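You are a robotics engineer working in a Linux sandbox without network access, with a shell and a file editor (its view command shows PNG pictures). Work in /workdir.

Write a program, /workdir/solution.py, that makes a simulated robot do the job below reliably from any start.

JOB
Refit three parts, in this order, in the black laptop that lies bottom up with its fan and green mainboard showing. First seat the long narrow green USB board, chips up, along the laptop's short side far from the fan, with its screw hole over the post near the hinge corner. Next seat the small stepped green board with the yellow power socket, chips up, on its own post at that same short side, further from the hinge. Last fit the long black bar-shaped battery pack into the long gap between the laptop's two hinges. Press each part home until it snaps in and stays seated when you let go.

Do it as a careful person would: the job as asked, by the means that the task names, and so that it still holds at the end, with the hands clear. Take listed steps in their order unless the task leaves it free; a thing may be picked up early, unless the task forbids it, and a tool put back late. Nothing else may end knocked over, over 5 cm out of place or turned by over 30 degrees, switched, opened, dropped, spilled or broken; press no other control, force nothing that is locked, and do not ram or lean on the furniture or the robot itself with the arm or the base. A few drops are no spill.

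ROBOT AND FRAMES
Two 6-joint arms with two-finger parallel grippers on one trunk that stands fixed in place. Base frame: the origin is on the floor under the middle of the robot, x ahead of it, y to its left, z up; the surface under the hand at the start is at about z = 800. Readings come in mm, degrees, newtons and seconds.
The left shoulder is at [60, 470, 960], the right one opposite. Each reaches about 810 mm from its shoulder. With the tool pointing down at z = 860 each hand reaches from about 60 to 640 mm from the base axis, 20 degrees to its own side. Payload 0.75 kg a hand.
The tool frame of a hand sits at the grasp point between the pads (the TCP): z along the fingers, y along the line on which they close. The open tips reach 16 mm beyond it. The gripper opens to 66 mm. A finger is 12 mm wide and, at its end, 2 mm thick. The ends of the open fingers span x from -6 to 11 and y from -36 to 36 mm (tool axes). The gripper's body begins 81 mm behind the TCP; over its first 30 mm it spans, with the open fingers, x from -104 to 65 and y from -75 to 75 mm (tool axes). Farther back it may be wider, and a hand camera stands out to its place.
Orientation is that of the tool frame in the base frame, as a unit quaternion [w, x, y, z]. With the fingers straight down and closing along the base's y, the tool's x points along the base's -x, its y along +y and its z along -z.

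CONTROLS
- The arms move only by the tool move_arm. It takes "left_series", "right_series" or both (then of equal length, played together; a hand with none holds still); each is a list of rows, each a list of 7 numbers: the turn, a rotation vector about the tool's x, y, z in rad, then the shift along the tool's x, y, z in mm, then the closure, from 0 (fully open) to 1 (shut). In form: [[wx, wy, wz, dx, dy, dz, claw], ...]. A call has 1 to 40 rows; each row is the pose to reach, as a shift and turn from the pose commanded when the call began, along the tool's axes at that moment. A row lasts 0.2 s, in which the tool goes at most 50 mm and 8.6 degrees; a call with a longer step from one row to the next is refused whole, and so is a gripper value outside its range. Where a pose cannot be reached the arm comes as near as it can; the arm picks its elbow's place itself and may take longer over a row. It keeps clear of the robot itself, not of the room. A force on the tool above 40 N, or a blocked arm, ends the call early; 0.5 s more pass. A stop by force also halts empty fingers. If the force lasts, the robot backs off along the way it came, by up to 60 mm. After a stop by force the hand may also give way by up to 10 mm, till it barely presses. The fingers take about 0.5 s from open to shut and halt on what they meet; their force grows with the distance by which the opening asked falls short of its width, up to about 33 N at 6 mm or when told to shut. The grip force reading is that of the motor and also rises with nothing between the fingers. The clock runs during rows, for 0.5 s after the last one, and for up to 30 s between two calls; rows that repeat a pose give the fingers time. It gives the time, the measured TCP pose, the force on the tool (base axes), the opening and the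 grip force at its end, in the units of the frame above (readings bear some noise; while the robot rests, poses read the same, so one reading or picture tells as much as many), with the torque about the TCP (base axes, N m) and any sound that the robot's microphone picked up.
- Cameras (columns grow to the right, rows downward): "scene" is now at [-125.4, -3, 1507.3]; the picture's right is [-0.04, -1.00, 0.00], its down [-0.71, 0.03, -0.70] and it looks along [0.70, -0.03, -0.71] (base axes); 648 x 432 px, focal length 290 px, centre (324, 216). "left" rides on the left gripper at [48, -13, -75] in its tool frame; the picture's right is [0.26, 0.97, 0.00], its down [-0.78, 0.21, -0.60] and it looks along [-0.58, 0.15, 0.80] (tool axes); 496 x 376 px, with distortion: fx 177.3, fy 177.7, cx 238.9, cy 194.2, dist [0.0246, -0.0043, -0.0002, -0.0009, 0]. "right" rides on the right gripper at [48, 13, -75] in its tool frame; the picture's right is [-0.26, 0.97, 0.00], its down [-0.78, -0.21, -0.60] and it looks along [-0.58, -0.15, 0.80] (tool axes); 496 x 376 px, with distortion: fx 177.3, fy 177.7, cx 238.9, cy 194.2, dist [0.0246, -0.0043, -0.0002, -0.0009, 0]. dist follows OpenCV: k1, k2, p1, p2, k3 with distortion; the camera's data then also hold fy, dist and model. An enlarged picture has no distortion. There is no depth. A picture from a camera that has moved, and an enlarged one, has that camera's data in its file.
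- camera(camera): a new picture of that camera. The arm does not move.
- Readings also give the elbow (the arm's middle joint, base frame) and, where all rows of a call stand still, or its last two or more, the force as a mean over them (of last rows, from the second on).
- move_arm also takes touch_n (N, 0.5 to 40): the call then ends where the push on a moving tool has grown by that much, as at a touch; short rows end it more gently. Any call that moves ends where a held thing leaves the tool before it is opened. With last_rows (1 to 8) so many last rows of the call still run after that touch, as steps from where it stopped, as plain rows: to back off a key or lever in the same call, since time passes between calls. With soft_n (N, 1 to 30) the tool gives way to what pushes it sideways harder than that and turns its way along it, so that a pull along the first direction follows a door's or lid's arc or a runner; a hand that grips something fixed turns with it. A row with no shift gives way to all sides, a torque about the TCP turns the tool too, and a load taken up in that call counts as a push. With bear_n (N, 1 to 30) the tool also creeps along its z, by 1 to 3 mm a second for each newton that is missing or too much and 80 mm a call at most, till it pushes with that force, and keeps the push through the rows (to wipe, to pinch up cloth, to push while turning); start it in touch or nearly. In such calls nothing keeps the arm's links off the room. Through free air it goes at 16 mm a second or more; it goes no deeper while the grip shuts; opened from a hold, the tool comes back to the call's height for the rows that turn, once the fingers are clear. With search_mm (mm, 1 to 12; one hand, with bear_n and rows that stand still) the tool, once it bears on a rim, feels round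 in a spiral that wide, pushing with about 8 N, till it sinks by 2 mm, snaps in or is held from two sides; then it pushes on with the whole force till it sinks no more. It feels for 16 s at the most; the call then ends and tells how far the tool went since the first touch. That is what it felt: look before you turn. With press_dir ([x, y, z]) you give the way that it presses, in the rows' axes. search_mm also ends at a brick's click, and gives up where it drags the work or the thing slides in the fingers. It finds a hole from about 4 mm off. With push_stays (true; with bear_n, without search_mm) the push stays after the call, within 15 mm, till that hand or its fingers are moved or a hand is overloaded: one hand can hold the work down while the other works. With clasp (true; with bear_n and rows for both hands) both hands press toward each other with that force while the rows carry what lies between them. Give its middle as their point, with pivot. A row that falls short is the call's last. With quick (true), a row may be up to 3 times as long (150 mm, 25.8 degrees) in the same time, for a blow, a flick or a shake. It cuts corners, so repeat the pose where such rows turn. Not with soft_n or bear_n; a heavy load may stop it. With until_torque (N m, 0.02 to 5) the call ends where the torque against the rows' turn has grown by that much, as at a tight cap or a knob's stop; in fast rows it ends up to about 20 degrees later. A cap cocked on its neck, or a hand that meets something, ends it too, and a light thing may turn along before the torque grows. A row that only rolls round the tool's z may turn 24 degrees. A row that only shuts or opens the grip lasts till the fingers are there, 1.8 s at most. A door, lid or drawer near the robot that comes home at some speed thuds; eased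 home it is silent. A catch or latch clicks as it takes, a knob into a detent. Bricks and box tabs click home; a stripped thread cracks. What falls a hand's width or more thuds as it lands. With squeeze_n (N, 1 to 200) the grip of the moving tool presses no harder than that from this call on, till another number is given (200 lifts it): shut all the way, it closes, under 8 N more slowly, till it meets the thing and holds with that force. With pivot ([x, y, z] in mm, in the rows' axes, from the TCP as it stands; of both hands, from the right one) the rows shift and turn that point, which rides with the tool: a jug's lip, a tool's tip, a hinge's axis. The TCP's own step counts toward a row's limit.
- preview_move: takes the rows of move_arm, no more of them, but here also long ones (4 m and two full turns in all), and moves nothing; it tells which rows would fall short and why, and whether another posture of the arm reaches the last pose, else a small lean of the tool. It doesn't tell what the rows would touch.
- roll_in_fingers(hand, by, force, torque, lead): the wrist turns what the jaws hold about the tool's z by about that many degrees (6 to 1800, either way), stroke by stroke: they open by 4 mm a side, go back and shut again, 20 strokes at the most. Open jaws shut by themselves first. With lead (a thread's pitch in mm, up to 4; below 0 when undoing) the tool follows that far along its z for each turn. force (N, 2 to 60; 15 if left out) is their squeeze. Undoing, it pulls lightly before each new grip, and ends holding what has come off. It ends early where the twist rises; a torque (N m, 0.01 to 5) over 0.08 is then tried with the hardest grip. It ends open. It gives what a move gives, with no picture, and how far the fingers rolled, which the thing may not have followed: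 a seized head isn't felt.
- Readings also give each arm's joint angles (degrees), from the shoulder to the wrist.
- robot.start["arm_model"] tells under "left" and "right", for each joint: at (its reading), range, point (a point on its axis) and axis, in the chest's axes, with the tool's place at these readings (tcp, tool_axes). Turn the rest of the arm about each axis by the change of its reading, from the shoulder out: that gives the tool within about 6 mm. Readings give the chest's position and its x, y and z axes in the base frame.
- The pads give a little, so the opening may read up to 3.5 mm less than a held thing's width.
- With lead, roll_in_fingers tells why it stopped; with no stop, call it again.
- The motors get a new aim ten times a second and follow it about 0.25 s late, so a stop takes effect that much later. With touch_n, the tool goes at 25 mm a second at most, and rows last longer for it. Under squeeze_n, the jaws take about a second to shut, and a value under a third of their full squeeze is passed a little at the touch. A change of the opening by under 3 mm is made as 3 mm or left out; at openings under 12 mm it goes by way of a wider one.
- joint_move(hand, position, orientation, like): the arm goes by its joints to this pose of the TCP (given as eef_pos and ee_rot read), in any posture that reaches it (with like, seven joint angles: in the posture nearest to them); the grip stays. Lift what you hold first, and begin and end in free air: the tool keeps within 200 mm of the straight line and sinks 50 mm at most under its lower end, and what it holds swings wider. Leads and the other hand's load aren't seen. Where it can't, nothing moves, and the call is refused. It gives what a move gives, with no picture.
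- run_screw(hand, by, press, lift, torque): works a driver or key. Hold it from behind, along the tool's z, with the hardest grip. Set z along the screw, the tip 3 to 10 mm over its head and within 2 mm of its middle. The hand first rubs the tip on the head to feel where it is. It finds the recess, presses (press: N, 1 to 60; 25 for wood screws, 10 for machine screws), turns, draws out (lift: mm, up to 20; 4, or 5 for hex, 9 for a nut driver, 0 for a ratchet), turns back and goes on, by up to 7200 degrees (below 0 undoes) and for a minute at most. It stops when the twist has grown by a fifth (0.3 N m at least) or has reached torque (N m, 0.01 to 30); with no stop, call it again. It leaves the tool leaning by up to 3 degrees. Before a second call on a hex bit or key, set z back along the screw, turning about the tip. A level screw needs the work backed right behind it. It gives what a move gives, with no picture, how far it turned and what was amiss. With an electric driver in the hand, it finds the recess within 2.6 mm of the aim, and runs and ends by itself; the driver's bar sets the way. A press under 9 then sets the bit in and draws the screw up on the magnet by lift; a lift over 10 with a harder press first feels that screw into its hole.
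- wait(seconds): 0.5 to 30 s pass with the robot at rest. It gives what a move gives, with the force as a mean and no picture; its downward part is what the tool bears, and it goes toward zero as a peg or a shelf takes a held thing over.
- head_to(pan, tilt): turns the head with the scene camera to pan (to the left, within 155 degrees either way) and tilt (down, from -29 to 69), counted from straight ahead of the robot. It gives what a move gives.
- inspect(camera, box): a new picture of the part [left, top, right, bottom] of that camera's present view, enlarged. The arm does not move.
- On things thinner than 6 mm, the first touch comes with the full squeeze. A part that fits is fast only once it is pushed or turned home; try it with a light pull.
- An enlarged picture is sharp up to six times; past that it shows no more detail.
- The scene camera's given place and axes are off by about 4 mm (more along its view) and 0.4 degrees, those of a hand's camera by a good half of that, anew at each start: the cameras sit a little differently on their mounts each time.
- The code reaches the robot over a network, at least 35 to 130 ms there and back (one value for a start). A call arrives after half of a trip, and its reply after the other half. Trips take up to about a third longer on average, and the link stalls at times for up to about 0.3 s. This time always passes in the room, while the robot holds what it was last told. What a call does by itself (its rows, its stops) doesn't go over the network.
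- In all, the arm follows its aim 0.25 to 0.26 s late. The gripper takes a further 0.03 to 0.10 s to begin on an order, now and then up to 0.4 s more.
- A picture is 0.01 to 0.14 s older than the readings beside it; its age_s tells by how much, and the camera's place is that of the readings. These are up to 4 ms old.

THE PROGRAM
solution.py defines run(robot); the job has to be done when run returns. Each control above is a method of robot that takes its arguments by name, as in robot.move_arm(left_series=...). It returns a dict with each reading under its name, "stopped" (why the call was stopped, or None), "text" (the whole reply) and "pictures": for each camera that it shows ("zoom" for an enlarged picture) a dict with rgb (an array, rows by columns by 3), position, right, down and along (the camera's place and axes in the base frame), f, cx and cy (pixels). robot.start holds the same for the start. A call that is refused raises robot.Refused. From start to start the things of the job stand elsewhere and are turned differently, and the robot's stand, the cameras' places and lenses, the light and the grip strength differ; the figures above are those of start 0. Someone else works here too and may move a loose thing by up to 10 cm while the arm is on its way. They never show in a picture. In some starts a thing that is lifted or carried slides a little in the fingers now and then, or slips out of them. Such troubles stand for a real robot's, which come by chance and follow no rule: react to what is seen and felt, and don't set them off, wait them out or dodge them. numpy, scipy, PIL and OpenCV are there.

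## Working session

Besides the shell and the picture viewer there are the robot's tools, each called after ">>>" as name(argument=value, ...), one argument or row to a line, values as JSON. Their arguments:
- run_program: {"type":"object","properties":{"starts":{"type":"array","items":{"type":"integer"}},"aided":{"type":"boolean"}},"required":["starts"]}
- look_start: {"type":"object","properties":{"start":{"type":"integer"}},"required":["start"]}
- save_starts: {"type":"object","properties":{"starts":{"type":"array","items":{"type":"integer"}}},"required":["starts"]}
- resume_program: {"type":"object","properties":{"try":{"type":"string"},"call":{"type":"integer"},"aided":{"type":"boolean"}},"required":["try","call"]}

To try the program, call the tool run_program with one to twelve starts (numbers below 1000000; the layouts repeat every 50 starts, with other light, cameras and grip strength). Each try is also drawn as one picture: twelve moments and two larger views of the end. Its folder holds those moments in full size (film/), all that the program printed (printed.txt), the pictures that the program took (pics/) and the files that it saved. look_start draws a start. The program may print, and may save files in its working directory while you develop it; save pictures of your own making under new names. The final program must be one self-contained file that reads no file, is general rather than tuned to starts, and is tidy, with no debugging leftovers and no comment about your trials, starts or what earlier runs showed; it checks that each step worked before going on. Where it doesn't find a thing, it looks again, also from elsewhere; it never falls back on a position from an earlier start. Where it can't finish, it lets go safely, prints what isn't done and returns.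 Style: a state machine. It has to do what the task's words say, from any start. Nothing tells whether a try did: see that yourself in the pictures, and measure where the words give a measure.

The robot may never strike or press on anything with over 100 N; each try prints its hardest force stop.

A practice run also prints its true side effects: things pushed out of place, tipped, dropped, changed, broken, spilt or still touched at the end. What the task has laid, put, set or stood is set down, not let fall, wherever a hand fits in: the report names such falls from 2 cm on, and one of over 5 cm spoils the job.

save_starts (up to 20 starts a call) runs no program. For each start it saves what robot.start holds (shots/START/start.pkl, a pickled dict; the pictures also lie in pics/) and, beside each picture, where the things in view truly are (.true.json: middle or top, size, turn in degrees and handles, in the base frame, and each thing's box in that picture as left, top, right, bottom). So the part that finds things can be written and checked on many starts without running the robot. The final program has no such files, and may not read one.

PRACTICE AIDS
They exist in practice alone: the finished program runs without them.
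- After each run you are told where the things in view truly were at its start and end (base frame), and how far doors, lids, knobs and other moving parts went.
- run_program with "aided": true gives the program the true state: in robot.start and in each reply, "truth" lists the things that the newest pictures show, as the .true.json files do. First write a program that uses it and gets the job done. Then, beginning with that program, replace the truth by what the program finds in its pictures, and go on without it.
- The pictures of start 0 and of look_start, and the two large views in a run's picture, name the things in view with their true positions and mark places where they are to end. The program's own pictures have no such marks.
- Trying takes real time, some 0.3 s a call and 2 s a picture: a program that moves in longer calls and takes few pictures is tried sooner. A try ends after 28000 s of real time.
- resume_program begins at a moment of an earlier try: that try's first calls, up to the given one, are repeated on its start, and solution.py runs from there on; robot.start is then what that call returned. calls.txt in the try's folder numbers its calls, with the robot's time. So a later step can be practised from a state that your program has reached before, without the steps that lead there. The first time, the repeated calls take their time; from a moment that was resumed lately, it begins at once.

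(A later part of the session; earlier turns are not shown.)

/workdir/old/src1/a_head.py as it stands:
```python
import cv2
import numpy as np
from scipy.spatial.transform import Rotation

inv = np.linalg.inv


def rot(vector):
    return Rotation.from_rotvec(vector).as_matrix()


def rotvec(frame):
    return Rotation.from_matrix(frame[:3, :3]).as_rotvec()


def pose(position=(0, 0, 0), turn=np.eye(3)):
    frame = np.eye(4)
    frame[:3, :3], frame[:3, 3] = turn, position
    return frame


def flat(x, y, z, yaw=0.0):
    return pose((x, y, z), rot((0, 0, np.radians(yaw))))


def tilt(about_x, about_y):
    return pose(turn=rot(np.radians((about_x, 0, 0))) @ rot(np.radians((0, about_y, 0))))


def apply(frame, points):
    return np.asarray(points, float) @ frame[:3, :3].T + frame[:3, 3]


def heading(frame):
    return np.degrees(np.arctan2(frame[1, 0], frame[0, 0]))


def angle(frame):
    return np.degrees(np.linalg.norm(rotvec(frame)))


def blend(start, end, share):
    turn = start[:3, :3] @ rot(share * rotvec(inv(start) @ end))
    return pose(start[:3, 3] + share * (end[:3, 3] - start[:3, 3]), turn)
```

```bash
cd /workdir && cat mk && cat lg && wc -l src/*.py && cat src/a_head.py src/c_vision.py
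```

```text
#!/bin/bash
cd /workdir; cat src/{a_head,b_shapes,c_vision,d_arm,e_job}.py "$@" > solution.py; cp solution.py /tmp/sol_check.py; (cd /tmp; python3 -c "import sol_check")
#!/bin/bash
# lg run start from to
sed 's/  */ /g; s/\[ /[/g; s/ \]/]/g; s/\. / /g; s/\.\]/]/g; s/power socket board/jack/; s/battery pack/bat/; s/USB board/usb/' runs/$1_start$2/log.txt | cut -c1-150 | awk -v a="$3" -v b="$4" 'a==""||$0~a{p=1} p&&b!=""&&$0~b{exit} p'
   67 src/a_head.py
   90 src/b_shapes.py
  193 src/c_vision.py
  222 src/d_arm.py
  364 src/e_job.py
   67 src/exp1.py
   22 src/exp2.py
   60 src/exp3.py
   24 src/exp4.py
   65 src/x_debug.py
 1174 total
"""Refits the USB board, the power socket board and the battery pack in the opened laptop.

The head camera finds the things. The hand cameras then measure part and laptop in one picture, by fitting drawings of
their edges, so that the arms' own errors drop out. A part counts as done when it was heard to snap in and is seen in
its seat with the hand off it. Lengths are in mm; a frame is a 4 x 4 matrix.
"""
import re

import cv2
import numpy as np
from scipy.spatial.transform import Rotation

TABLE = 800.0
inv = np.linalg.inv


class Trouble(Exception):
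    """A step did not do what it should."""


# ---------------------------------------------------------------- frames

def rot(vector):
    return Rotation.from_rotvec(vector).as_matrix()


def rotvec(frame):
    return Rotation.from_matrix(frame[:3, :3]).as_rotvec()


def pose(position=(0, 0, 0), turn=np.eye(3)):
    frame = np.eye(4)
    frame[:3, :3], frame[:3, 3] = turn, position
    return frame


def flat(x, y, z, yaw=0.0):
    return pose((x, y, z), rot((0, 0, np.radians(yaw))))


def up(height):
    return pose((0, 0, height))


def tilt(about_x, about_y):
    return pose(turn=rot(np.radians((about_x, 0, 0))) @ rot(np.radians((0, about_y, 0))))


def apply(frame, points):
    return np.asarray(points, float) @ frame[:3, :3].T + frame[:3, 3]


def heading(frame):
    return np.degrees(np.arctan2(frame[1, 0], frame[0, 0]))


def angle(frame):
    return np.degrees(np.linalg.norm(rotvec(frame)))


def blend(start, end, share):
    turn = start[:3, :3] @ rot(share * rotvec(inv(start) @ end))
    return pose(start[:3, 3] + share * (end[:3, 3] - start[:3, 3]), turn)


def corners(x0, x1, y0, y1, z0, z1):
    return np.array([(x, y, z) for x in (x0, x1) for y in (y0, y1) for z in (z0, z1)], float)


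# ---------------------------------------------------------------- seeing

TONES = {"light": (0, 1), "dark": (0, -1), "green": (1, 1), "warm": (2, 1)}


def trace(kind, numbers, spacing):
    """Points and outward normals along the border of a flat shape."""
    if kind == "disc":
        x, y, radius = numbers
        turns = np.linspace(0, 2 * np.pi, max(8, int(2 * np.pi * radius / spacing)), endpoint=False)
        normals = np.c_[np.cos(turns), np.sin(turns)]
        return normals * radius + (x, y), normals
    if kind == "box":
        x0, x1, y0, y1 = numbers
        numbers = (x0, y0, x1, y0, x1, y1, x0, y1)
    knots = np.reshape(numbers, (-1, 2)).astype(float)
    if kind != "path":
        knots = np.vstack([knots, knots[0]])
    points, normals = [], []
    for a, b in zip(knots, knots[1:]):
        length = np.linalg.norm(b - a)
        count = max(1, round(length / spacing))
        points.append(a + np.outer((np.arange(count) + 1) / (count + 1), b - a))
        normals.append(np.tile(np.array([b[1] - a[1], a[0] - b[0]]) / length, (count, 1)))
    return np.vstack(points), np.vstack(normals)


class Model:
    """A drawing as points on its edges."""

    def __init__(self, shapes, spacing):
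        rows = np.array([(*point, z, *normal, 0, *TONES[tone]) for kind, tone, z, *numbers in shapes
                         for point, normal in zip(*trace(kind, numbers, spacing))])
        self.points, self.normals = rows[:, :3], rows[:, 3:6]
        self.tangents = np.cross((0, 0, 1), self.normals)
        self.channel, self.sign = rows[:, 6].astype(int), rows[:, 7]
        self.centre = self.points.mean(axis=0)
        self.radius = np.linalg.norm(self.points - self.centre, axis=1).max()


class Fingers:
    """The outline of the open fingertips as the hand's camera sees it, in tool axes."""

    def __init__(self, opening):
        y = opening / 2
        lines = np.array([[(9.97, y + 6.92, 4), (7.5, y + 1.89, 16)], [(7.5, y, 16), (-2.5, y, 16)],
                          [(-2.5, y, 16), (-9.26, y + 1.8, -4)]])
        lines = np.vstack([lines, lines[:, ::-1] * (1, -1, 1)])
        share = np.linspace(0.05, 0.95, 24)[:, None]
        self.points = np.vstack([a + share * (b - a) for a, b in lines])
        self.tangents = np.repeat([(b - a) / np.linalg.norm(b - a) for a, b in lines], len(share), axis=0)
        self.channel, self.sign = np.zeros(len(self.points), int), -np.ones(len(self.points))
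        self.centre = self.points.mean(axis=0)


def camera_frame(data):
    axes = np.transpose([data["right"], data["down"], data["along"]])
    return pose(data["position"], Rotation.from_matrix(axes).as_matrix())


class Picture:
    """An enlarged picture as planes of brightness, greenness and warmth, with a mask of what may be used."""

    def __init__(self, data):
        self.camera = camera_frame(data)
        self.f, self.centre = data["f"], np.array([data["cx"], data["cy"]]) - 0.5
        red, green, blue = cv2.split(cv2.GaussianBlur(data["rgb"].astype(np.float32), (0, 0), 0.6))
        grey = 0.3 * red + 0.55 * green + 0.15 * blue + 15
        self.planes = cv2.merge([grey, 2.5 * (green - red), red - blue])
        self.mask = np.zeros(grey.shape, np.uint8)
        self.mask[3:-3, 3:-3] = 1

    def pixels(self, points):
        """Of points in the camera's frame."""
        return points[..., :2] / np.maximum(points[..., 2:], 1.0) * self.f + self.centre

    def hide(self, points):
        """Mask the hull of points in the base frame."""
        pixels = np.clip(self.pixels(apply(inv(self.camera), points)), -2e4, 2e4)
        cv2.fillConvexPoly(self.mask, cv2.convexHull(pixels.astype(np.int32)), 0)

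    def shows(self, pixels):
        u, v = np.round(pixels).astype(int).T
        rows, columns = self.mask.shape
        return self.mask[np.clip(v, 0, rows - 1), np.clip(u, 0, columns - 1)] > 0


def edges(picture, model, place, reach):
    """Look across each visible edge of the model, at place in the camera's frame, for the picture's edge."""
    points = apply(place, model.points)
    pixels = picture.pixels(points)
    seen = np.flatnonzero(picture.shows(pixels) & (points[:, 2] > 20))
    if len(seen) < 0.12 * len(points):
        return None
    points, pixels = points[seen], pixels[seen]
    along = picture.pixels(points + 0.1 * model.tangents[seen] @ place[:3, :3].T) - pixels
    along /= np.linalg.norm(along, axis=1)[:, None]
    across = np.c_[-along[:, 1], along[:, 0]]
    steps = np.arange(-reach - 2, reach + 2.01, 0.5)
    profile = 0
    for shift in (-0.8, 0, 0.8):
        grid = ((pixels + shift * along)[:, None] + steps[:, None] * across[:, None]).astype(np.float32)
        profile += cv2.remap(picture.planes, grid, None, cv2.INTER_LINEAR, borderMode=cv2.BORDER_REPLICATE)
    index = np.arange(len(seen))
    profile = profile[index, :, model.channel[seen]] / profile[..., 0].mean(axis=1, keepdims=True)
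    slope = (profile[:, :-4] + profile[:, 1:-3] - profile[:, 3:-1] - profile[:, 4:]) / 2 * model.sign[seen, None]
    steps = steps[3:-3]
    left, middle, right = slope[:, :-2], slope[:, 1:-1], slope[:, 2:]
    peaks = (middle >= left) & (middle > right) & (middle > 0)
    merit = peaks * np.sqrt(np.abs(middle)) * np.exp(-(steps / reach) ** 2)
    best = merit.argmax(axis=1)
    a, b, c = left[index, best], middle[index, best], right[index, best]
    offset = steps[best] + 0.25 * np.clip((c - a) / np.maximum(2 * b - a - c, 1e-6), -1, 1)
    return seen, pixels + offset[:, None] * across, across, b * peaks[index, best]


def refine(picture, model, place, spread, prior=None, reaches=(6, 4, 3, 2, 2)):
    """Fit a model's place to the picture's edges; gives the share of its visible edges that match, and the place.

    spread (three mm, three degrees, in the model's axes) tells how far it is likely to be from prior.
    """
    stiffness = 1 / np.r_[spread[:3], np.radians(spread[3:])] ** 2
    pivot, view = pose(model.centre), inv(picture.camera)
    prior, place = view @ (place if prior is None else prior), view @ place
    for reach in reaches:
        found = edges(picture, model, place, reach)
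        if found is None:
            return 0.0, picture.camera @ place
        seen, targets, across, strength = found
        trust = strength ** 2 / (strength ** 2 + 0.01)
        for scale in (reach / 2, reach / 3, reach / 4):
            points = apply(place, model.points[seen])
            miss = ((targets - picture.pixels(points)) * across).sum(axis=1)
            pull = np.c_[across, -(across * points[:, :2]).sum(axis=1) / points[:, 2]] * picture.f / points[:, 2:]
            pull = pull @ place[:3, :3]
            jacobian = np.c_[pull, np.cross(model.points[seen] - model.centre, pull)]
            weight = trust / (1 + (miss / scale) ** 2) ** 2 / (2 * scale) ** 2
            back = inv(place @ pivot) @ prior @ pivot
            step = np.linalg.solve(jacobian.T * weight @ jacobian + np.diag(stiffness),
                                   jacobian.T @ (weight * miss) + stiffness * np.r_[back[:3, 3], rotvec(back)])
            place = place @ pivot @ pose(step[:3], rot(step[3:])) @ inv(pivot)
    return np.mean(trust * (np.abs(miss) < 1.0)), picture.camera @ place


def edge_directions(picture, plane, half, grain):
    """Unit gradients of the picture as it would look laid flat on a plane (in the camera's frame)."""
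    grid = np.array([[grain, 0, -half * grain], [0, grain, -half * grain], [0, 0, 0], [0, 0, 1]])
    lens = np.array([[picture.f, 0, picture.centre[0]], [0, picture.f, picture.centre[1]], [0, 0, 1]])
    warp, size = lens @ (plane @ grid)[:3], (2 * half + 1,) * 2
    smooth = cv2.GaussianBlur(picture.planes, (0, 0), max(0.3, 0.45 * grain * picture.f / max(plane[2, 3], 60)))
    top = cv2.warpPerspective(smooth, warp, size, flags=cv2.INTER_LINEAR | cv2.WARP_INVERSE_MAP,
                              borderMode=cv2.BORDER_REPLICATE)
    column, row = np.meshgrid(*[np.arange(size[0])] * 2)
    valid = cv2.warpPerspective(picture.mask, warp, size, flags=cv2.WARP_INVERSE_MAP)
    valid = cv2.erode(valid * (warp[2, 0] * column + warp[2, 1] * row + warp[2, 2] > 20), None)
    level = 8 * cv2.blur(top[..., 0], (5, 5))[..., None]
    dx, dy = cv2.Sobel(top, cv2.CV_32F, 1, 0) / level, cv2.Sobel(top, cv2.CV_32F, 0, 1) / level
    scale = valid[..., None] / np.sqrt(dx * dx + dy * dy + 0.06 ** 2)
    return dx * scale, dy * scale


def search(picture, model, place, span, turn, grain, keep=3):
    """The likeliest places within span (mm) and turn (degrees) of a place, in its plane."""
    plane = place @ pose(model.centre)
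    reach = int(span / grain)
    half = reach + int(1.2 * model.radius / grain) + 4
    dx, dy = edge_directions(picture, inv(picture.camera) @ plane, half, grain)
    eye = (inv(plane) @ picture.camera)[:3, 3]
    matches, results = {}, []
    for yaw in np.linspace(-turn, turn, 2 * int(np.radians(turn) * model.radius / grain / 2.5 + 1) + 1):
        turned = flat(0, 0, 0, yaw)
        points, normals = apply(turned, model.points - model.centre), apply(turned, model.normals)
        points = eye + (points - eye) * eye[2] / (eye[2] - points[:, 2:])
        cells = np.clip(np.round(points[:, :2] / grain).astype(int) + half - reach, 0, 2 * (half - reach))
        sectors = np.round(np.arctan2(normals[:, 1], normals[:, 0]) * 8 / np.pi + 8 * (model.sign > 0)) % 16
        total = np.zeros((2 * reach + 1,) * 2, np.float32)
        for (u, v), key in zip(cells, zip(sectors * np.pi / 8, model.channel)):
            if key not in matches:
                match = np.maximum(dx[..., key[1]] * np.cos(key[0]) + dy[..., key[1]] * np.sin(key[0]), 0) ** 3
                match = match.astype(np.float32) + cv2.dilate(match.astype(np.float32), None)
                matches[key] = match - 0.7 * cv2.blur(match, (15, 15))
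            total += matches[key][v:v + 2 * reach + 1, u:u + 2 * reach + 1]
        for _ in range(keep):
            _, score, _, (u, v) = cv2.minMaxLoc(total)
            results.append((score, (u - reach) * grain, (v - reach) * grain, yaw))
            cv2.circle(total, (u, v), 4, -1e6, -1)
    best = []
    for _, x, y, yaw in sorted(results, reverse=True):
        if len(best) < keep and all(np.hypot(x - a, y - b) > 4 * grain or 20 < abs(yaw - c) < 340 for a, b, c in best):
            best.append((x, y, yaw))
    return [plane @ flat(x, y, 0, yaw) @ pose(-model.centre) for x, y, yaw in best]
```

```bash
cd /workdir && cat src/d_arm.py
```

```text
# ---------------------------------------------------------------- the robot

class Link:
    """The robot's controls, with a record of the snaps and pops that its microphone has heard."""

    def __init__(self, robot):
        self.robot, self.start, self.sounds = robot, robot.start, []

    def __call__(self, control, **arguments):
        try:
            reply = getattr(self.robot, control)(**arguments)
        except self.robot.Refused as refusal:
            raise Trouble(f"{control} was refused: {refusal}")
        self.sounds += re.findall("snap|pop", str(reply.get("heard")))
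        return reply

    def enlarge(self, name, camera, point, zoom):
        """An enlarged picture round a point, from the named camera that now has the given frame."""
        lens = self.start["pictures"][name]
        size = np.array(lens["rgb"].shape[1::-1])
        x, y, z = apply(inv(camera), point)
        half = size / zoom / 2
        middle = np.clip(np.array([x, y]) / max(z, 1) * lens["f"] + (lens["cx"], lens["cy"]), half, size - half)
        box = [int(edge) for edge in (*(middle - half), *(middle + half))]
        return Picture(self("inspect", camera=name, box=box)["pictures"]["zoom"])


TOE = np.array([-2.5, 0, 16])
FINGER_HULLS = (
    np.vstack([corners(-3.3, 8.3, -0.7, 2.6, 16.5, 16.5), corners(-21, 19, 3, 25, -35, -35)]),
    corners(-21, 22, 2, 29, -62, -31), corners(-30, 10, 2, 33, -85, -50))


def hand(toe, yaw, lean, roll=0):
    """A tool pose that leans, fingers first, toward yaw, with the camera in front and the tips' low corner at toe."""
    return flat(*toe, yaw) @ tilt(roll, -lean) @ tilt(180, 0) @ pose(-TOE)


class Arm:
    """One arm: its kinematics, moves that lead the joints by their friction, and the hand's camera."""

    JOINTS = [0, 1, 3, 4, 5, 6]
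    FRICTION = np.radians([0.12, 1.25, 0.4, 0.15, 0.2, 0.1])
    TREMOR = np.radians([0.08, 0.2, 0.25, 0.25, 0.2, 0.25])
    STIFFNESS = 1000 * np.array([100, 230, 230, 70, 80, 20])
    WEIGHTS = np.array([1, 1, 1, 200, 200, 200.0])

    def __init__(self, link, side):
        self.link, self.side = link, side
        model, chest = link.start["arm_model"][side], np.array(link.start["chest position"])
        self.zero, self.limits = np.radians(model["at"])[self.JOINTS], np.radians(model["range"])[self.JOINTS]
        self.pivots = np.array(model["point"])[self.JOINTS] + chest
        self.axes = np.array(model["axis"])[self.JOINTS]
        self.axes /= np.linalg.norm(self.axes, axis=1)[:, None]
        self.home = pose(model["tcp"] + chest, Rotation.from_matrix(np.transpose(model["tool_axes"])).as_matrix())
        self.note(link.start)
        self.aim, self.closure = self.joints.copy(), 0.0
        self.band = np.c_[np.zeros(6), self.FRICTION]
        self.doubt = np.array([np.diag([0.02, 0.25 * friction]) ** 2 for friction in self.FRICTION])
        self.eye = inv(self.pose) @ camera_frame(link.start["pictures"][side])

    def forward(self, joints):
        """The tool's pose and its Jacobian."""
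        frame, pivots, axes = np.eye(4), [], []
        for pivot, axis, turn in zip(self.pivots, self.axes, rot(self.axes * (joints - self.zero)[:, None])):
            pivots.append(apply(frame, pivot))
            axes.append(frame[:3, :3] @ axis)
            frame = frame @ pose(pivot - turn @ pivot, turn)
        frame = frame @ self.home
        return frame, np.vstack([np.cross(axes, frame[:3, 3] - np.array(pivots)).T, np.transpose(axes)])

    def solve(self, target, joints, rounds=40):
        """Joint angles for a tool pose near the given ones, or None."""
        for _ in range(rounds):
            frame, jacobian = self.forward(joints)
            miss = np.r_[target[:3, 3] - frame[:3, 3], rotvec(target @ inv(frame))] * self.WEIGHTS
            if np.abs(miss).max() < 0.01:
                return joints
            jacobian *= self.WEIGHTS[:, None]
            step = np.linalg.solve(jacobian.T @ jacobian + np.eye(6) * (1 + 0.05 * miss @ miss), jacobian.T @ miss)
            joints = np.clip(joints + step, *self.limits.T)
        return None

    def posture(self, target):
        """Elbow-up joint angles for a tool pose, or None."""
        x, y = target[:2, 3] - self.pivots[1, :2]
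        waist = np.arctan2(y, x) * self.axes[0, 2]
        for roll in (0, -2.2, 2.2):
            joints = self.solve(target, np.array([waist, 0.6, 1.3, 0, 1.1, roll]), 80)
            if joints is not None and joints[4] > 0:
                return joints
        return None

    def bend(self, target):
        """The elbow's bend in degrees at a tool pose; 0 where it is out of reach."""
        joints = self.posture(target)
        return 0.0 if joints is None else np.degrees(joints[2])

    def note(self, reply):
        self.opening = reply[self.side + "_grip_width"]
        self.force = np.array(reply.get(self.side + "_mean force", reply[self.side + "_wrist_force"]))
        joints = np.radians(reply[self.side + "_joint angles"])[self.JOINTS]
        frame, jacobian = self.forward(joints)
        self.joints = joints + np.linalg.pinv(jacobian[:3]) @ (reply[self.side + "_eef_pos"] - frame[:3, 3])
        self.pose = self.forward(self.joints)[0]

    def send(self, aims, rest=2):
        """Command a series of joint angles."""
        poses = [self.forward(self.aim)[0]]
        for aim in aims:
            last, target = poses[-1], self.forward(aim)[0]
            step = inv(last) @ target
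            count = int(max(np.linalg.norm(step[:3, 3]) / 45, angle(step) / 8)) + 1
            poses += [blend(last, target, (k + 1) / count) for k in range(count)]
        poses += poses[-1:] * rest
        for first in range(0, len(poses) - 1, 40):
            steps = [inv(poses[first]) @ target for target in poses[first + 1:first + 41]]
            rows = [[*rotvec(step).tolist(), *step[:3, 3].tolist(), float(self.closure)] for step in steps]
            reply = self.link("move_arm", **{self.side + "_series": rows})
            self.note(reply)
            if reply["stopped"]:
                self.aim = self.joints.copy()
                self.doubt[:, 0, 0] += (0.5 * self.FRICTION) ** 2
                raise Trouble(f"the {self.side} arm was stopped: {reply['stopped']}")
        self.aim = aims[-1]

    def follow(self, path):
        """Lead the joints along a series of angles, each by its friction band."""
        before, turned, way, aims = self.joints, self.joints, np.zeros(6), []
        for joints in path:
            moving = np.abs(joints - turned) > self.TREMOR / 4
            way, turned = np.where(moving, np.sign(joints - turned), way), np.where(moving, joints, turned)
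            aims.append(joints + self.band[:, 0] + way * self.band[:, 1])
        self.send(aims)
        self.learn(self.joints - before, way)

    def learn(self, travel, way):
        """Update each joint's band (middle, half width) from how far it trails its command."""
        self.doubt[:, 0, 0] += (0.05 * np.abs(travel).max()) ** 2 + (self.TREMOR / 3) ** 2
        for k, (band, doubt) in enumerate(zip(self.band, self.doubt)):
            row = np.array([1, way[k]])
            surprise = self.aim[k] - self.joints[k] - row @ band
            if way[k] and (abs(travel[k]) > 0.001 or surprise * way[k] > 0):
                gain = doubt @ row / (row @ doubt @ row + self.TREMOR[k] ** 2)
                band += gain * surprise
                doubt -= np.outer(gain, row @ doubt)
        self.band[:, 1] = np.clip(self.band[:, 1], 0.4 * self.FRICTION, 2 * self.FRICTION)

    def move(self, target, step=25.0):
        """Go straight to a tool pose."""
        change = inv(self.pose) @ target
        count = int(max(np.linalg.norm(change[:3, 3]) / step, angle(change) / min(7, step))) + 1
        path = [self.joints]
        for k in range(count):
            path.append(self.solve(blend(self.pose, target, (k + 1) / count), path[-1]))
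            if path[-1] is None:
                raise Trouble("the way is out of reach")
        self.follow(path[1:])

    def swing(self, target):
        """Go through free air to a far or much turned tool pose."""
        goal = self.posture(target)
        if goal is None:
            raise Trouble("the place is out of reach")
        count = int(np.max(np.abs(goal - self.joints) / np.radians([4, 4, 4, 7, 7, 7]))) + 1
        self.follow(np.linspace(self.joints, goal, count + 1)[1:])

    def nudge(self, target):
        """A small step toward a tool pose that leaves alone the joints that would gain little."""
        weights = np.array([1, 1, 0.6, 50, 50, 50])
        jacobian = self.forward(self.joints)[1] * weights[:, None]
        miss = np.r_[target[:3, 3] - self.pose[:3, 3], rotvec(target @ inv(self.pose))] * weights
        options = []
        for choice in range(64):
            used = jacobian * [choice >> k & 1 for k in range(6)]
            step = np.linalg.solve(used.T @ used + 100 * np.eye(6), used.T @ miss)
            options.append((np.sum((miss - used @ step) ** 2) + 0.25 * np.sum((used * self.TREMOR) ** 2), step))
        self.follow([self.joints + min(options, key=lambda option: option[0])[1]])

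    def settle(self, target):
        """Go to a tool pose and correct until the readings agree with it."""
        for _ in range(6):
            miss = target[:3, 3] - self.pose[:3, 3]
            if np.hypot(*miss[:2]) < 0.7 and abs(miss[2]) < 2 and angle(inv(self.pose) @ target) < 0.8:
                break
            if np.linalg.norm(miss) > 5:
                self.move(target, step=10)
            else:
                self.nudge(target)

    def lean_on(self, aim, force):
        """Add to a command what makes the joints' springs give this force at the tool."""
        self.send([aim + self.forward(self.joints)[1][:3].T @ force / self.STIFFNESS], rest=3)

    def relax(self):
        """Take the load off the joints where they stand."""
        self.send([self.joints + self.band[:, 0]])

    def grip(self, opening):
        self.closure = 1 - opening / 66
        self.send([self.aim], rest=5)

    def look(self, point, zoom):
        """An enlarged picture round a point, with the fingers masked."""
        picture = self.link.enlarge(self.side, self.pose @ self.eye, point, zoom)
        picture.camera = self.pose @ self.eye
        for hull in FINGER_HULLS:
            for side in (1, -1):
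                picture.hide(apply(self.pose, (hull + (0, self.opening / 2, 0)) * (1, side, 1)))
        return picture

    def calibrate(self):
        """Measure where the camera sits relative to the open fingertips; tells whether they were clearly seen."""
        picture = self.link.enlarge(self.side, self.eye, (2.5, 0, 14), 2.2)
        picture.camera = self.eye
        share, tips = refine(picture, Fingers(self.opening), np.eye(4), (3, 3, 3, 0.1, 0.1, 0.1),
                             reaches=(24, 18, 12, 8, 5, 3, 2))
        if share > 0.7:
            self.eye = inv(tips) @ self.eye
        return share > 0.7
```

```bash
cd /workdir && cat src/e_job.py
```

```text
# ---------------------------------------------------------------- the things

class Thing:
    """Something that the cameras can recognise by its drawing."""

    SURE, LEAST = 0.6, 0.45

    def __init__(self, name, shapes, spacing):
        self.name, self.grain = name, 0.7 * spacing
        self.model, self.sketch = Model(shapes, spacing), Model(shapes, 3 * spacing)

    def match(self, picture, guess, spread, prior=None, span=10, turn=8):
        """The share of its edges that a picture confirms, and its place; the search widens while that is poor."""
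        share, place = refine(picture, self.model, guess, spread, prior)
        toward = picture.camera[:3, 3] - apply(guess, self.model.centre)
        for height in (0, 7, -7):
            if share > self.SURE:
                break
            start = pose(toward * height / max(toward[2], 50)) @ guess
            for option in search(picture, self.sketch, start, span, turn, self.grain):
                fit = refine(picture, self.model, option, LOOSE, reaches=(10, 8, 6, 4, 3, 2, 2))
                share, place = max((share, place), fit, key=lambda entry: entry[0])
        return share, place

    def find(self, picture, guess, spread, **search_options):
        share, place = self.match(picture, guess, spread, **search_options)
        if share < self.LEAST:
            raise Trouble(f"the {self.name} is not where it was")
        return place


class Part(Thing):
    """A thing to be fitted.

    seat is its frame in the laptop; hulls are boxes round it; toe and yaw tell where and how the fingers take it,
    opened so wide and then reading that width; spot is where a fingertip can press it; force is the hardest push.
    """

    def __init__(self, name, shapes, spacing, side, seat, hulls, toe, yaw, leans, opening, width, spot, force):
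        super().__init__(name, shapes, spacing)
        self.side, self.seat, self.hulls = side, seat, [corners(*hull) for hull in hulls]
        self.toe, self.yaw, self.leans, self.opening, self.width = toe, yaw, leans, opening, width
        self.spot, self.force = spot, force

    def misfit(self, error):
        """How far, sideways and upward, it is from its seat at this error."""
        shifts = apply(error, self.hulls[0]) - self.hulls[0]
        centre = shifts.mean(axis=0)
        return max(np.hypot(*centre[:2]), 0.6 * np.hypot(*shifts[:, :2].T).max()), centre[2]


LOOSE, KNOWN, LYING = (8, 8, 8, 5, 5, 5), (3, 3, 2, 1.5, 1.5, 3), (6, 6, 1.5, 0.4, 0.4, 6)
LAPTOP = Thing("laptop", LAPTOP_SHAPES, 2)
PARTS = [
    Part("USB board", USB_SHAPES, 1, "right", seat=flat(-78.15, -142.35, 12.7), hulls=[(-33, 80, -28, 9, 0, 5)],
         toe=(-9, -19.4, 2.2), yaw=0, leans=(35, 38, 41), opening=23, width=13, spot=(28, -10, 1), force=16),
    Part("power socket board", JACK_SHAPES, 0.7, "right", seat=flat(40.75, -143.85, 10.3),
         hulls=[(-40, 5, -25, 5, 0, 6)],
         toe=(-29.5, -13.7, 1.8), yaw=0, leans=(35, 38, 41), opening=30, width=19.4, spot=(-22, -10, 5.3), force=16),
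    Part("battery pack", BATTERY_SHAPES, 1, "left", seat=flat(-108, -0.3, 7.2),
         hulls=[(-10, 10, -114, 114, 0, 18), (0, 26, 1, 25, 4, 12)],
         toe=(0, -5, 8), yaw=-90, leans=(25, 30, 35), opening=36, width=18.5, spot=(0, 0, 18), force=28),
]
LAPTOP_SIZE, LAPTOP_FLOOR = np.array([118, 170]), 12


# ---------------------------------------------------------------- the job

class Job:
    """The state machine: each state does one step, checks it and returns the next state."""

    PARKS = {"left": (430, 380, 1040), "right": (430, -330, 1040)}
    VIEWS = ((480, -170, 3), (450, 170, 3))
    ATTEMPTS = 8

    def __init__(self, robot):
        self.link = Link(robot)
        self.arms = {side: Arm(self.link, side) for side in self.PARKS}
        self.todo = list(PARTS)
        self.surveyed = {}      # places by the head camera
        self.laptop = None      # places of the laptop and the present part by the working hand's camera
        self.place = None
        self.held = None        # the part in the tool's frame, while it is gripped
        self.setbacks = 0

    @property
    def part(self):
        return self.todo[0]

    @property
    def arm(self):
        return self.arms[self.part.side]

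    @property
    def seat(self):
        return self.laptop @ self.part.seat

    @property
    def snapped(self):
        return self.link.sounds[-1:] == ["snap"]

    def run(self):
        state = self.prepare
        while state:
            try:
                state = state()
            except Trouble as trouble:
                print(f"{state.__name__}: {trouble}")
                self.setbacks += 1
                state = None if state == self.finish else self.recover if self.setbacks < self.ATTEMPTS else self.finish
        print("Not done: " + ", ".join(part.name for part in self.todo) if self.todo else "All three parts are seated.")

    # ---- states

    def prepare(self):
        """Take both hands out of the head camera's way and measure their cameras."""
        for arm in self.arms.values():
            for lean in (55, 65, 45):
                self.park(arm, lean)
                if arm.calibrate():
                    break
        return self.survey

    def survey(self):
        """Find the laptop and the parts with the head camera."""
        self.link("head_to", pan=0, tilt=50)
        camera = camera_frame(self.link("camera", camera="scene")["pictures"]["scene"])
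        views = {}
        for thing in (LAPTOP, *self.todo):
            self.surveyed[thing] = self.spot(thing, camera, views)
            if self.surveyed[thing] is None and thing in (LAPTOP, self.part):
                raise Trouble(f"the {thing.name} is not in sight")
        self.laptop = self.surveyed[LAPTOP]
        return self.approach

    def approach(self):
        """Bring the hand over the part and find it with the hand's camera."""
        arm, part, guess = self.arm, self.part, self.surveyed[self.part]
        if guess is None:
            return self.recover
        self.choose_lean(guess)
        grasp = guess @ hand(part.toe, part.yaw, self.lean)
        arm.swing(up(110) @ grasp)
        arm.move(up(55) @ grasp)
        arm.grip(part.opening)
        self.place = part.find(arm.look(apply(guess, part.model.centre), 1.4), guess, LOOSE, span=45, turn=15)
        return self.grasp

    def grasp(self):
        """Lower the open fingers round the part and shut them."""
        arm, part = self.arm, self.part
        self.steer(self.sight_grasp, clear=8, tolerance=1.6, heights=(-1.0, 0.9))
        arm.grip(0)
        if abs(arm.opening - part.width) > 2.6:
            raise Trouble(f"the fingers missed the {part.name}")
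        self.sight_grasp()
        self.held, self.pickup = inv(arm.pose) @ self.place, arm.pose
        return self.carry

    def carry(self):
        """Lift the part just clear of the laptop and bring it over its seat."""
        arm, part = self.arm, self.part
        lift = max(part.seat[2, 3] + 26 - self.rest_height(self.place, self.laptop), 20)
        arm.move(up(lift) @ arm.pose, step=8)
        self.check_grip()
        now = arm.pose @ self.held
        over = flat(0, 0, 0, heading(self.seat) - heading(now)) @ now
        over[:3, 3] = (*self.seat[:2, 3], now[2, 3])
        arm.move(over @ inv(self.held), step=20)
        self.sight_seat(span=45)
        return self.land

    def land(self):
        """Lower the part on to its seat and press it home while it is held."""
        self.steer(self.sight_seat, clear=7, tolerance=0.9, heights=(-5, 2.0))
        self.push(self.part.force)
        return self.release

    def release(self):
        """Let go, rise and see how the part lies."""
        arm, part = self.arm, self.part
        self.place, self.held = arm.pose @ self.held, None
        arm.grip(arm.opening + 7)
        arm.move(up(25) @ arm.pose, step=6)
        return self.inspect

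    def inspect(self):
        """With the hand off the part, decide whether it is done, needs a press or has to be laid anew."""
        arm, part = self.arm, self.part
        arm.grip(part.opening + 10)
        across, height = self.sight_lying()
        if self.snapped and across < 3 and height < 2:
            return self.next_part
        if across < 2.5 and height < 4 and not self.pressed:
            return self.press
        raise Trouble(f"the {part.name} has not snapped in")

    def press(self):
        """Press the part home with the shut fingertips."""
        arm, part = self.arm, self.part
        self.pressed = True
        tip = hand(part.spot, part.yaw, self.lean)
        arm.settle(up(15) @ self.place @ tip)
        self.sight_lying()
        arm.grip(0)
        arm.settle(up(6) @ self.place @ tip)
        for height in (3, 0, -2):
            if arm.force[2] < 9 and not self.snapped:
                arm.nudge(up(height) @ self.place @ tip)
        self.push(part.force + 6)
        arm.move(up(25) @ arm.pose, step=6)
        return self.inspect

    def next_part(self):
        arm = self.arm
        arm.move(up(60) @ arm.pose)
        self.todo.pop(0)
        self.link.sounds.clear()
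        self.setbacks = 0
        if not self.todo:
            return self.finish
        if self.arm is not arm:
            self.park(arm)
            self.laptop = self.surveyed[LAPTOP]
        return self.approach

    def recover(self):
        """Get the hand free and look at everything anew."""
        arm = self.arm
        if self.held is not None:
            self.surveyed[self.part] = arm.pose @ self.held
            if arm.opening > self.part.width - 4:
                return self.release if self.snapped else self.put_back
            self.held = None
        if arm.pose[2, 3] < TABLE + 120:
            arm.grip(max(arm.opening + 7, self.part.opening))
            arm.move(up(40) @ arm.pose, step=8)
            arm.move(up(60) @ arm.pose)
        self.park(arm)
        return self.survey

    def put_back(self):
        """Lay the held part down where it was taken."""
        arm = self.arm
        arm.move(up(max(self.pickup[2, 3] + 30 - arm.pose[2, 3], 12)) @ arm.pose, step=8)
        arm.move(up(arm.pose[2, 3] - self.pickup[2, 3]) @ self.pickup, step=20)
        while arm.pose[2, 3] > self.pickup[2, 3] + 1.5 and arm.force[2] < 9:
            arm.move(up(max(arm.pose[2, 3] - self.pickup[2, 3] - 5, 0)) @ self.pickup)
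        self.surveyed[self.part], self.held = arm.pose @ self.held, None
        return self.recover

    def finish(self):
        """Take the hands clear."""
        for arm in self.arms.values():
            if arm.pose[2, 3] < TABLE + 120:
                arm.move(up(60) @ arm.pose)
            self.park(arm)

    # ---- steps that the states share

    def park(self, arm, lean=55):
        arm.swing(flat(*self.PARKS[arm.side], 180) @ tilt(180, -lean))

    def rest_height(self, place, laptop):
        """How high over the table a part at this place lies."""
        inside = np.abs(apply(inv(laptop) @ place, self.part.model.centre)[:2]) < LAPTOP_SIZE
        return LAPTOP_FLOOR if inside.all() else 0

    def spot(self, thing, camera, views):
        """A thing's place by the head camera, or None; views keeps the wide pictures that were taken."""
        whole = thing is LAPTOP
        stops = [(500, 30, 2)] if whole else []
        if self.surveyed.get(thing) is not None and not whole:
            stops.append((*apply(self.surveyed[thing], thing.model.centre)[:2], 5))
        stops += self.VIEWS[::-1 if not whole and thing.side == "left" else 1]
        for x, y, zoom in stops:
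            if (x, y) not in views:
                views[x, y] = self.link.enlarge("scene", camera, (x, y, TABLE), zoom)
            start = flat(x, y, TABLE)
            for option in search(views[x, y], thing.sketch, start, 850 / zoom, 180, 3 if whole else 1.5):
                picture = self.link.enlarge("scene", camera, apply(option, thing.model.centre), 4 if whole else 6)
                share, place = thing.match(picture, option, LOOSE, span=6)
                if share > thing.SURE:
                    height = 0 if whole else self.rest_height(place, self.surveyed[LAPTOP])
                    ray = apply(place, thing.model.centre) - camera[:3, 3]
                    centre = camera[:3, 3] + ray * (TABLE + height + thing.model.centre[2] - camera[2, 3]) / ray[2]
                    return flat(*centre, heading(place)) @ pose(-thing.model.centre)
        return None

    def choose_lean(self, place):
        """Lean the hand no more than the reach to the part and to its seat asks for."""
        part, options = self.part, []
        self.pressed = False
        for lean in part.leans:
            grasp = hand(part.toe, part.yaw, lean)
            options.append((min(50, *(self.arm.bend(frame @ grasp) for frame in (place, self.seat))), -lean))
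        self.lean = -max(options)[1]

    def check_grip(self):
        if self.arm.opening < self.part.width - 4:
            raise Trouble(f"the {self.part.name} has slipped out")

    def sight_grasp(self):
        """Look at the part; gives the tool's goal and how far, sideways and upward, the fingers are from it."""
        arm, part = self.arm, self.part
        self.place = part.find(arm.look(apply(self.place, part.model.centre), 1.6), self.place, KNOWN)
        miss = apply(inv(self.place) @ arm.pose, TOE) - part.toe
        return self.place @ hand(part.toe, part.yaw, self.lean), np.hypot(*miss[:2]), miss[2]

    def sight_both(self, guess, spread, prior=None, span=10):
        """Measure the part and the laptop in one picture; gives how far the part is from its seat."""
        part = self.part
        middle = apply(guess, part.model.centre)
        inward = self.laptop[:3, 3] - middle
        picture = self.arm.look(middle + 18 * inward / np.linalg.norm(inward), 1.3)
        self.place = part.find(picture, guess, spread, prior=prior)
        for hull in part.hulls:
            picture.hide(apply(self.place, hull))
        self.laptop = LAPTOP.find(picture, self.laptop, LOOSE, span=span)
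        return part.misfit(inv(self.seat) @ self.place)

    def sight_seat(self, span=10):
        """Look at the held part; gives the tool's goal and how far, sideways and upward, the part is from its seat."""
        self.check_grip()
        misfit = self.sight_both(self.arm.pose @ self.held, KNOWN, span=span)
        self.held = inv(self.arm.pose) @ self.place
        return self.seat @ inv(self.held), *misfit

    def sight_lying(self):
        return self.sight_both(self.place, KNOWN, self.seat)

    def steer(self, sight, clear, tolerance, heights):
        """Come down on the goal that sight measures; below the height clear, only while in line with it."""
        arm = self.arm
        for count in range(24):
            goal, across, height = sight()
            slack = 1 + count / 20
            touching = height < clear and arm.force[2] > 9
            if self.snapped or across < tolerance * slack and (touching or heights[0] * slack < height < heights[1] * slack):
                return
            if height > clear + 14:
                arm.settle(up(clear + 8) @ goal)
            elif height > clear + 3 or across > 3 * tolerance:
                arm.settle(up(clear) @ goal)
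            elif across > tolerance * slack:
                arm.nudge(up(max(height, 3.5)) @ goal)
            else:
                arm.nudge(up(max(height - 3, 0)) @ goal)
        raise Trouble("the hand does not come down where it should")

    def push(self, force):
        """Press down ever harder until the part snaps in, then ease off."""
        arm, aim = self.arm, self.arm.aim
        for newtons in range(4, force + 1, 3):
            if self.snapped or np.linalg.norm(arm.force) > 33:
                break
            arm.lean_on(aim, -newtons * self.laptop[:3, 2])
        arm.relax()


def run(robot):
    Job(robot).run()
```

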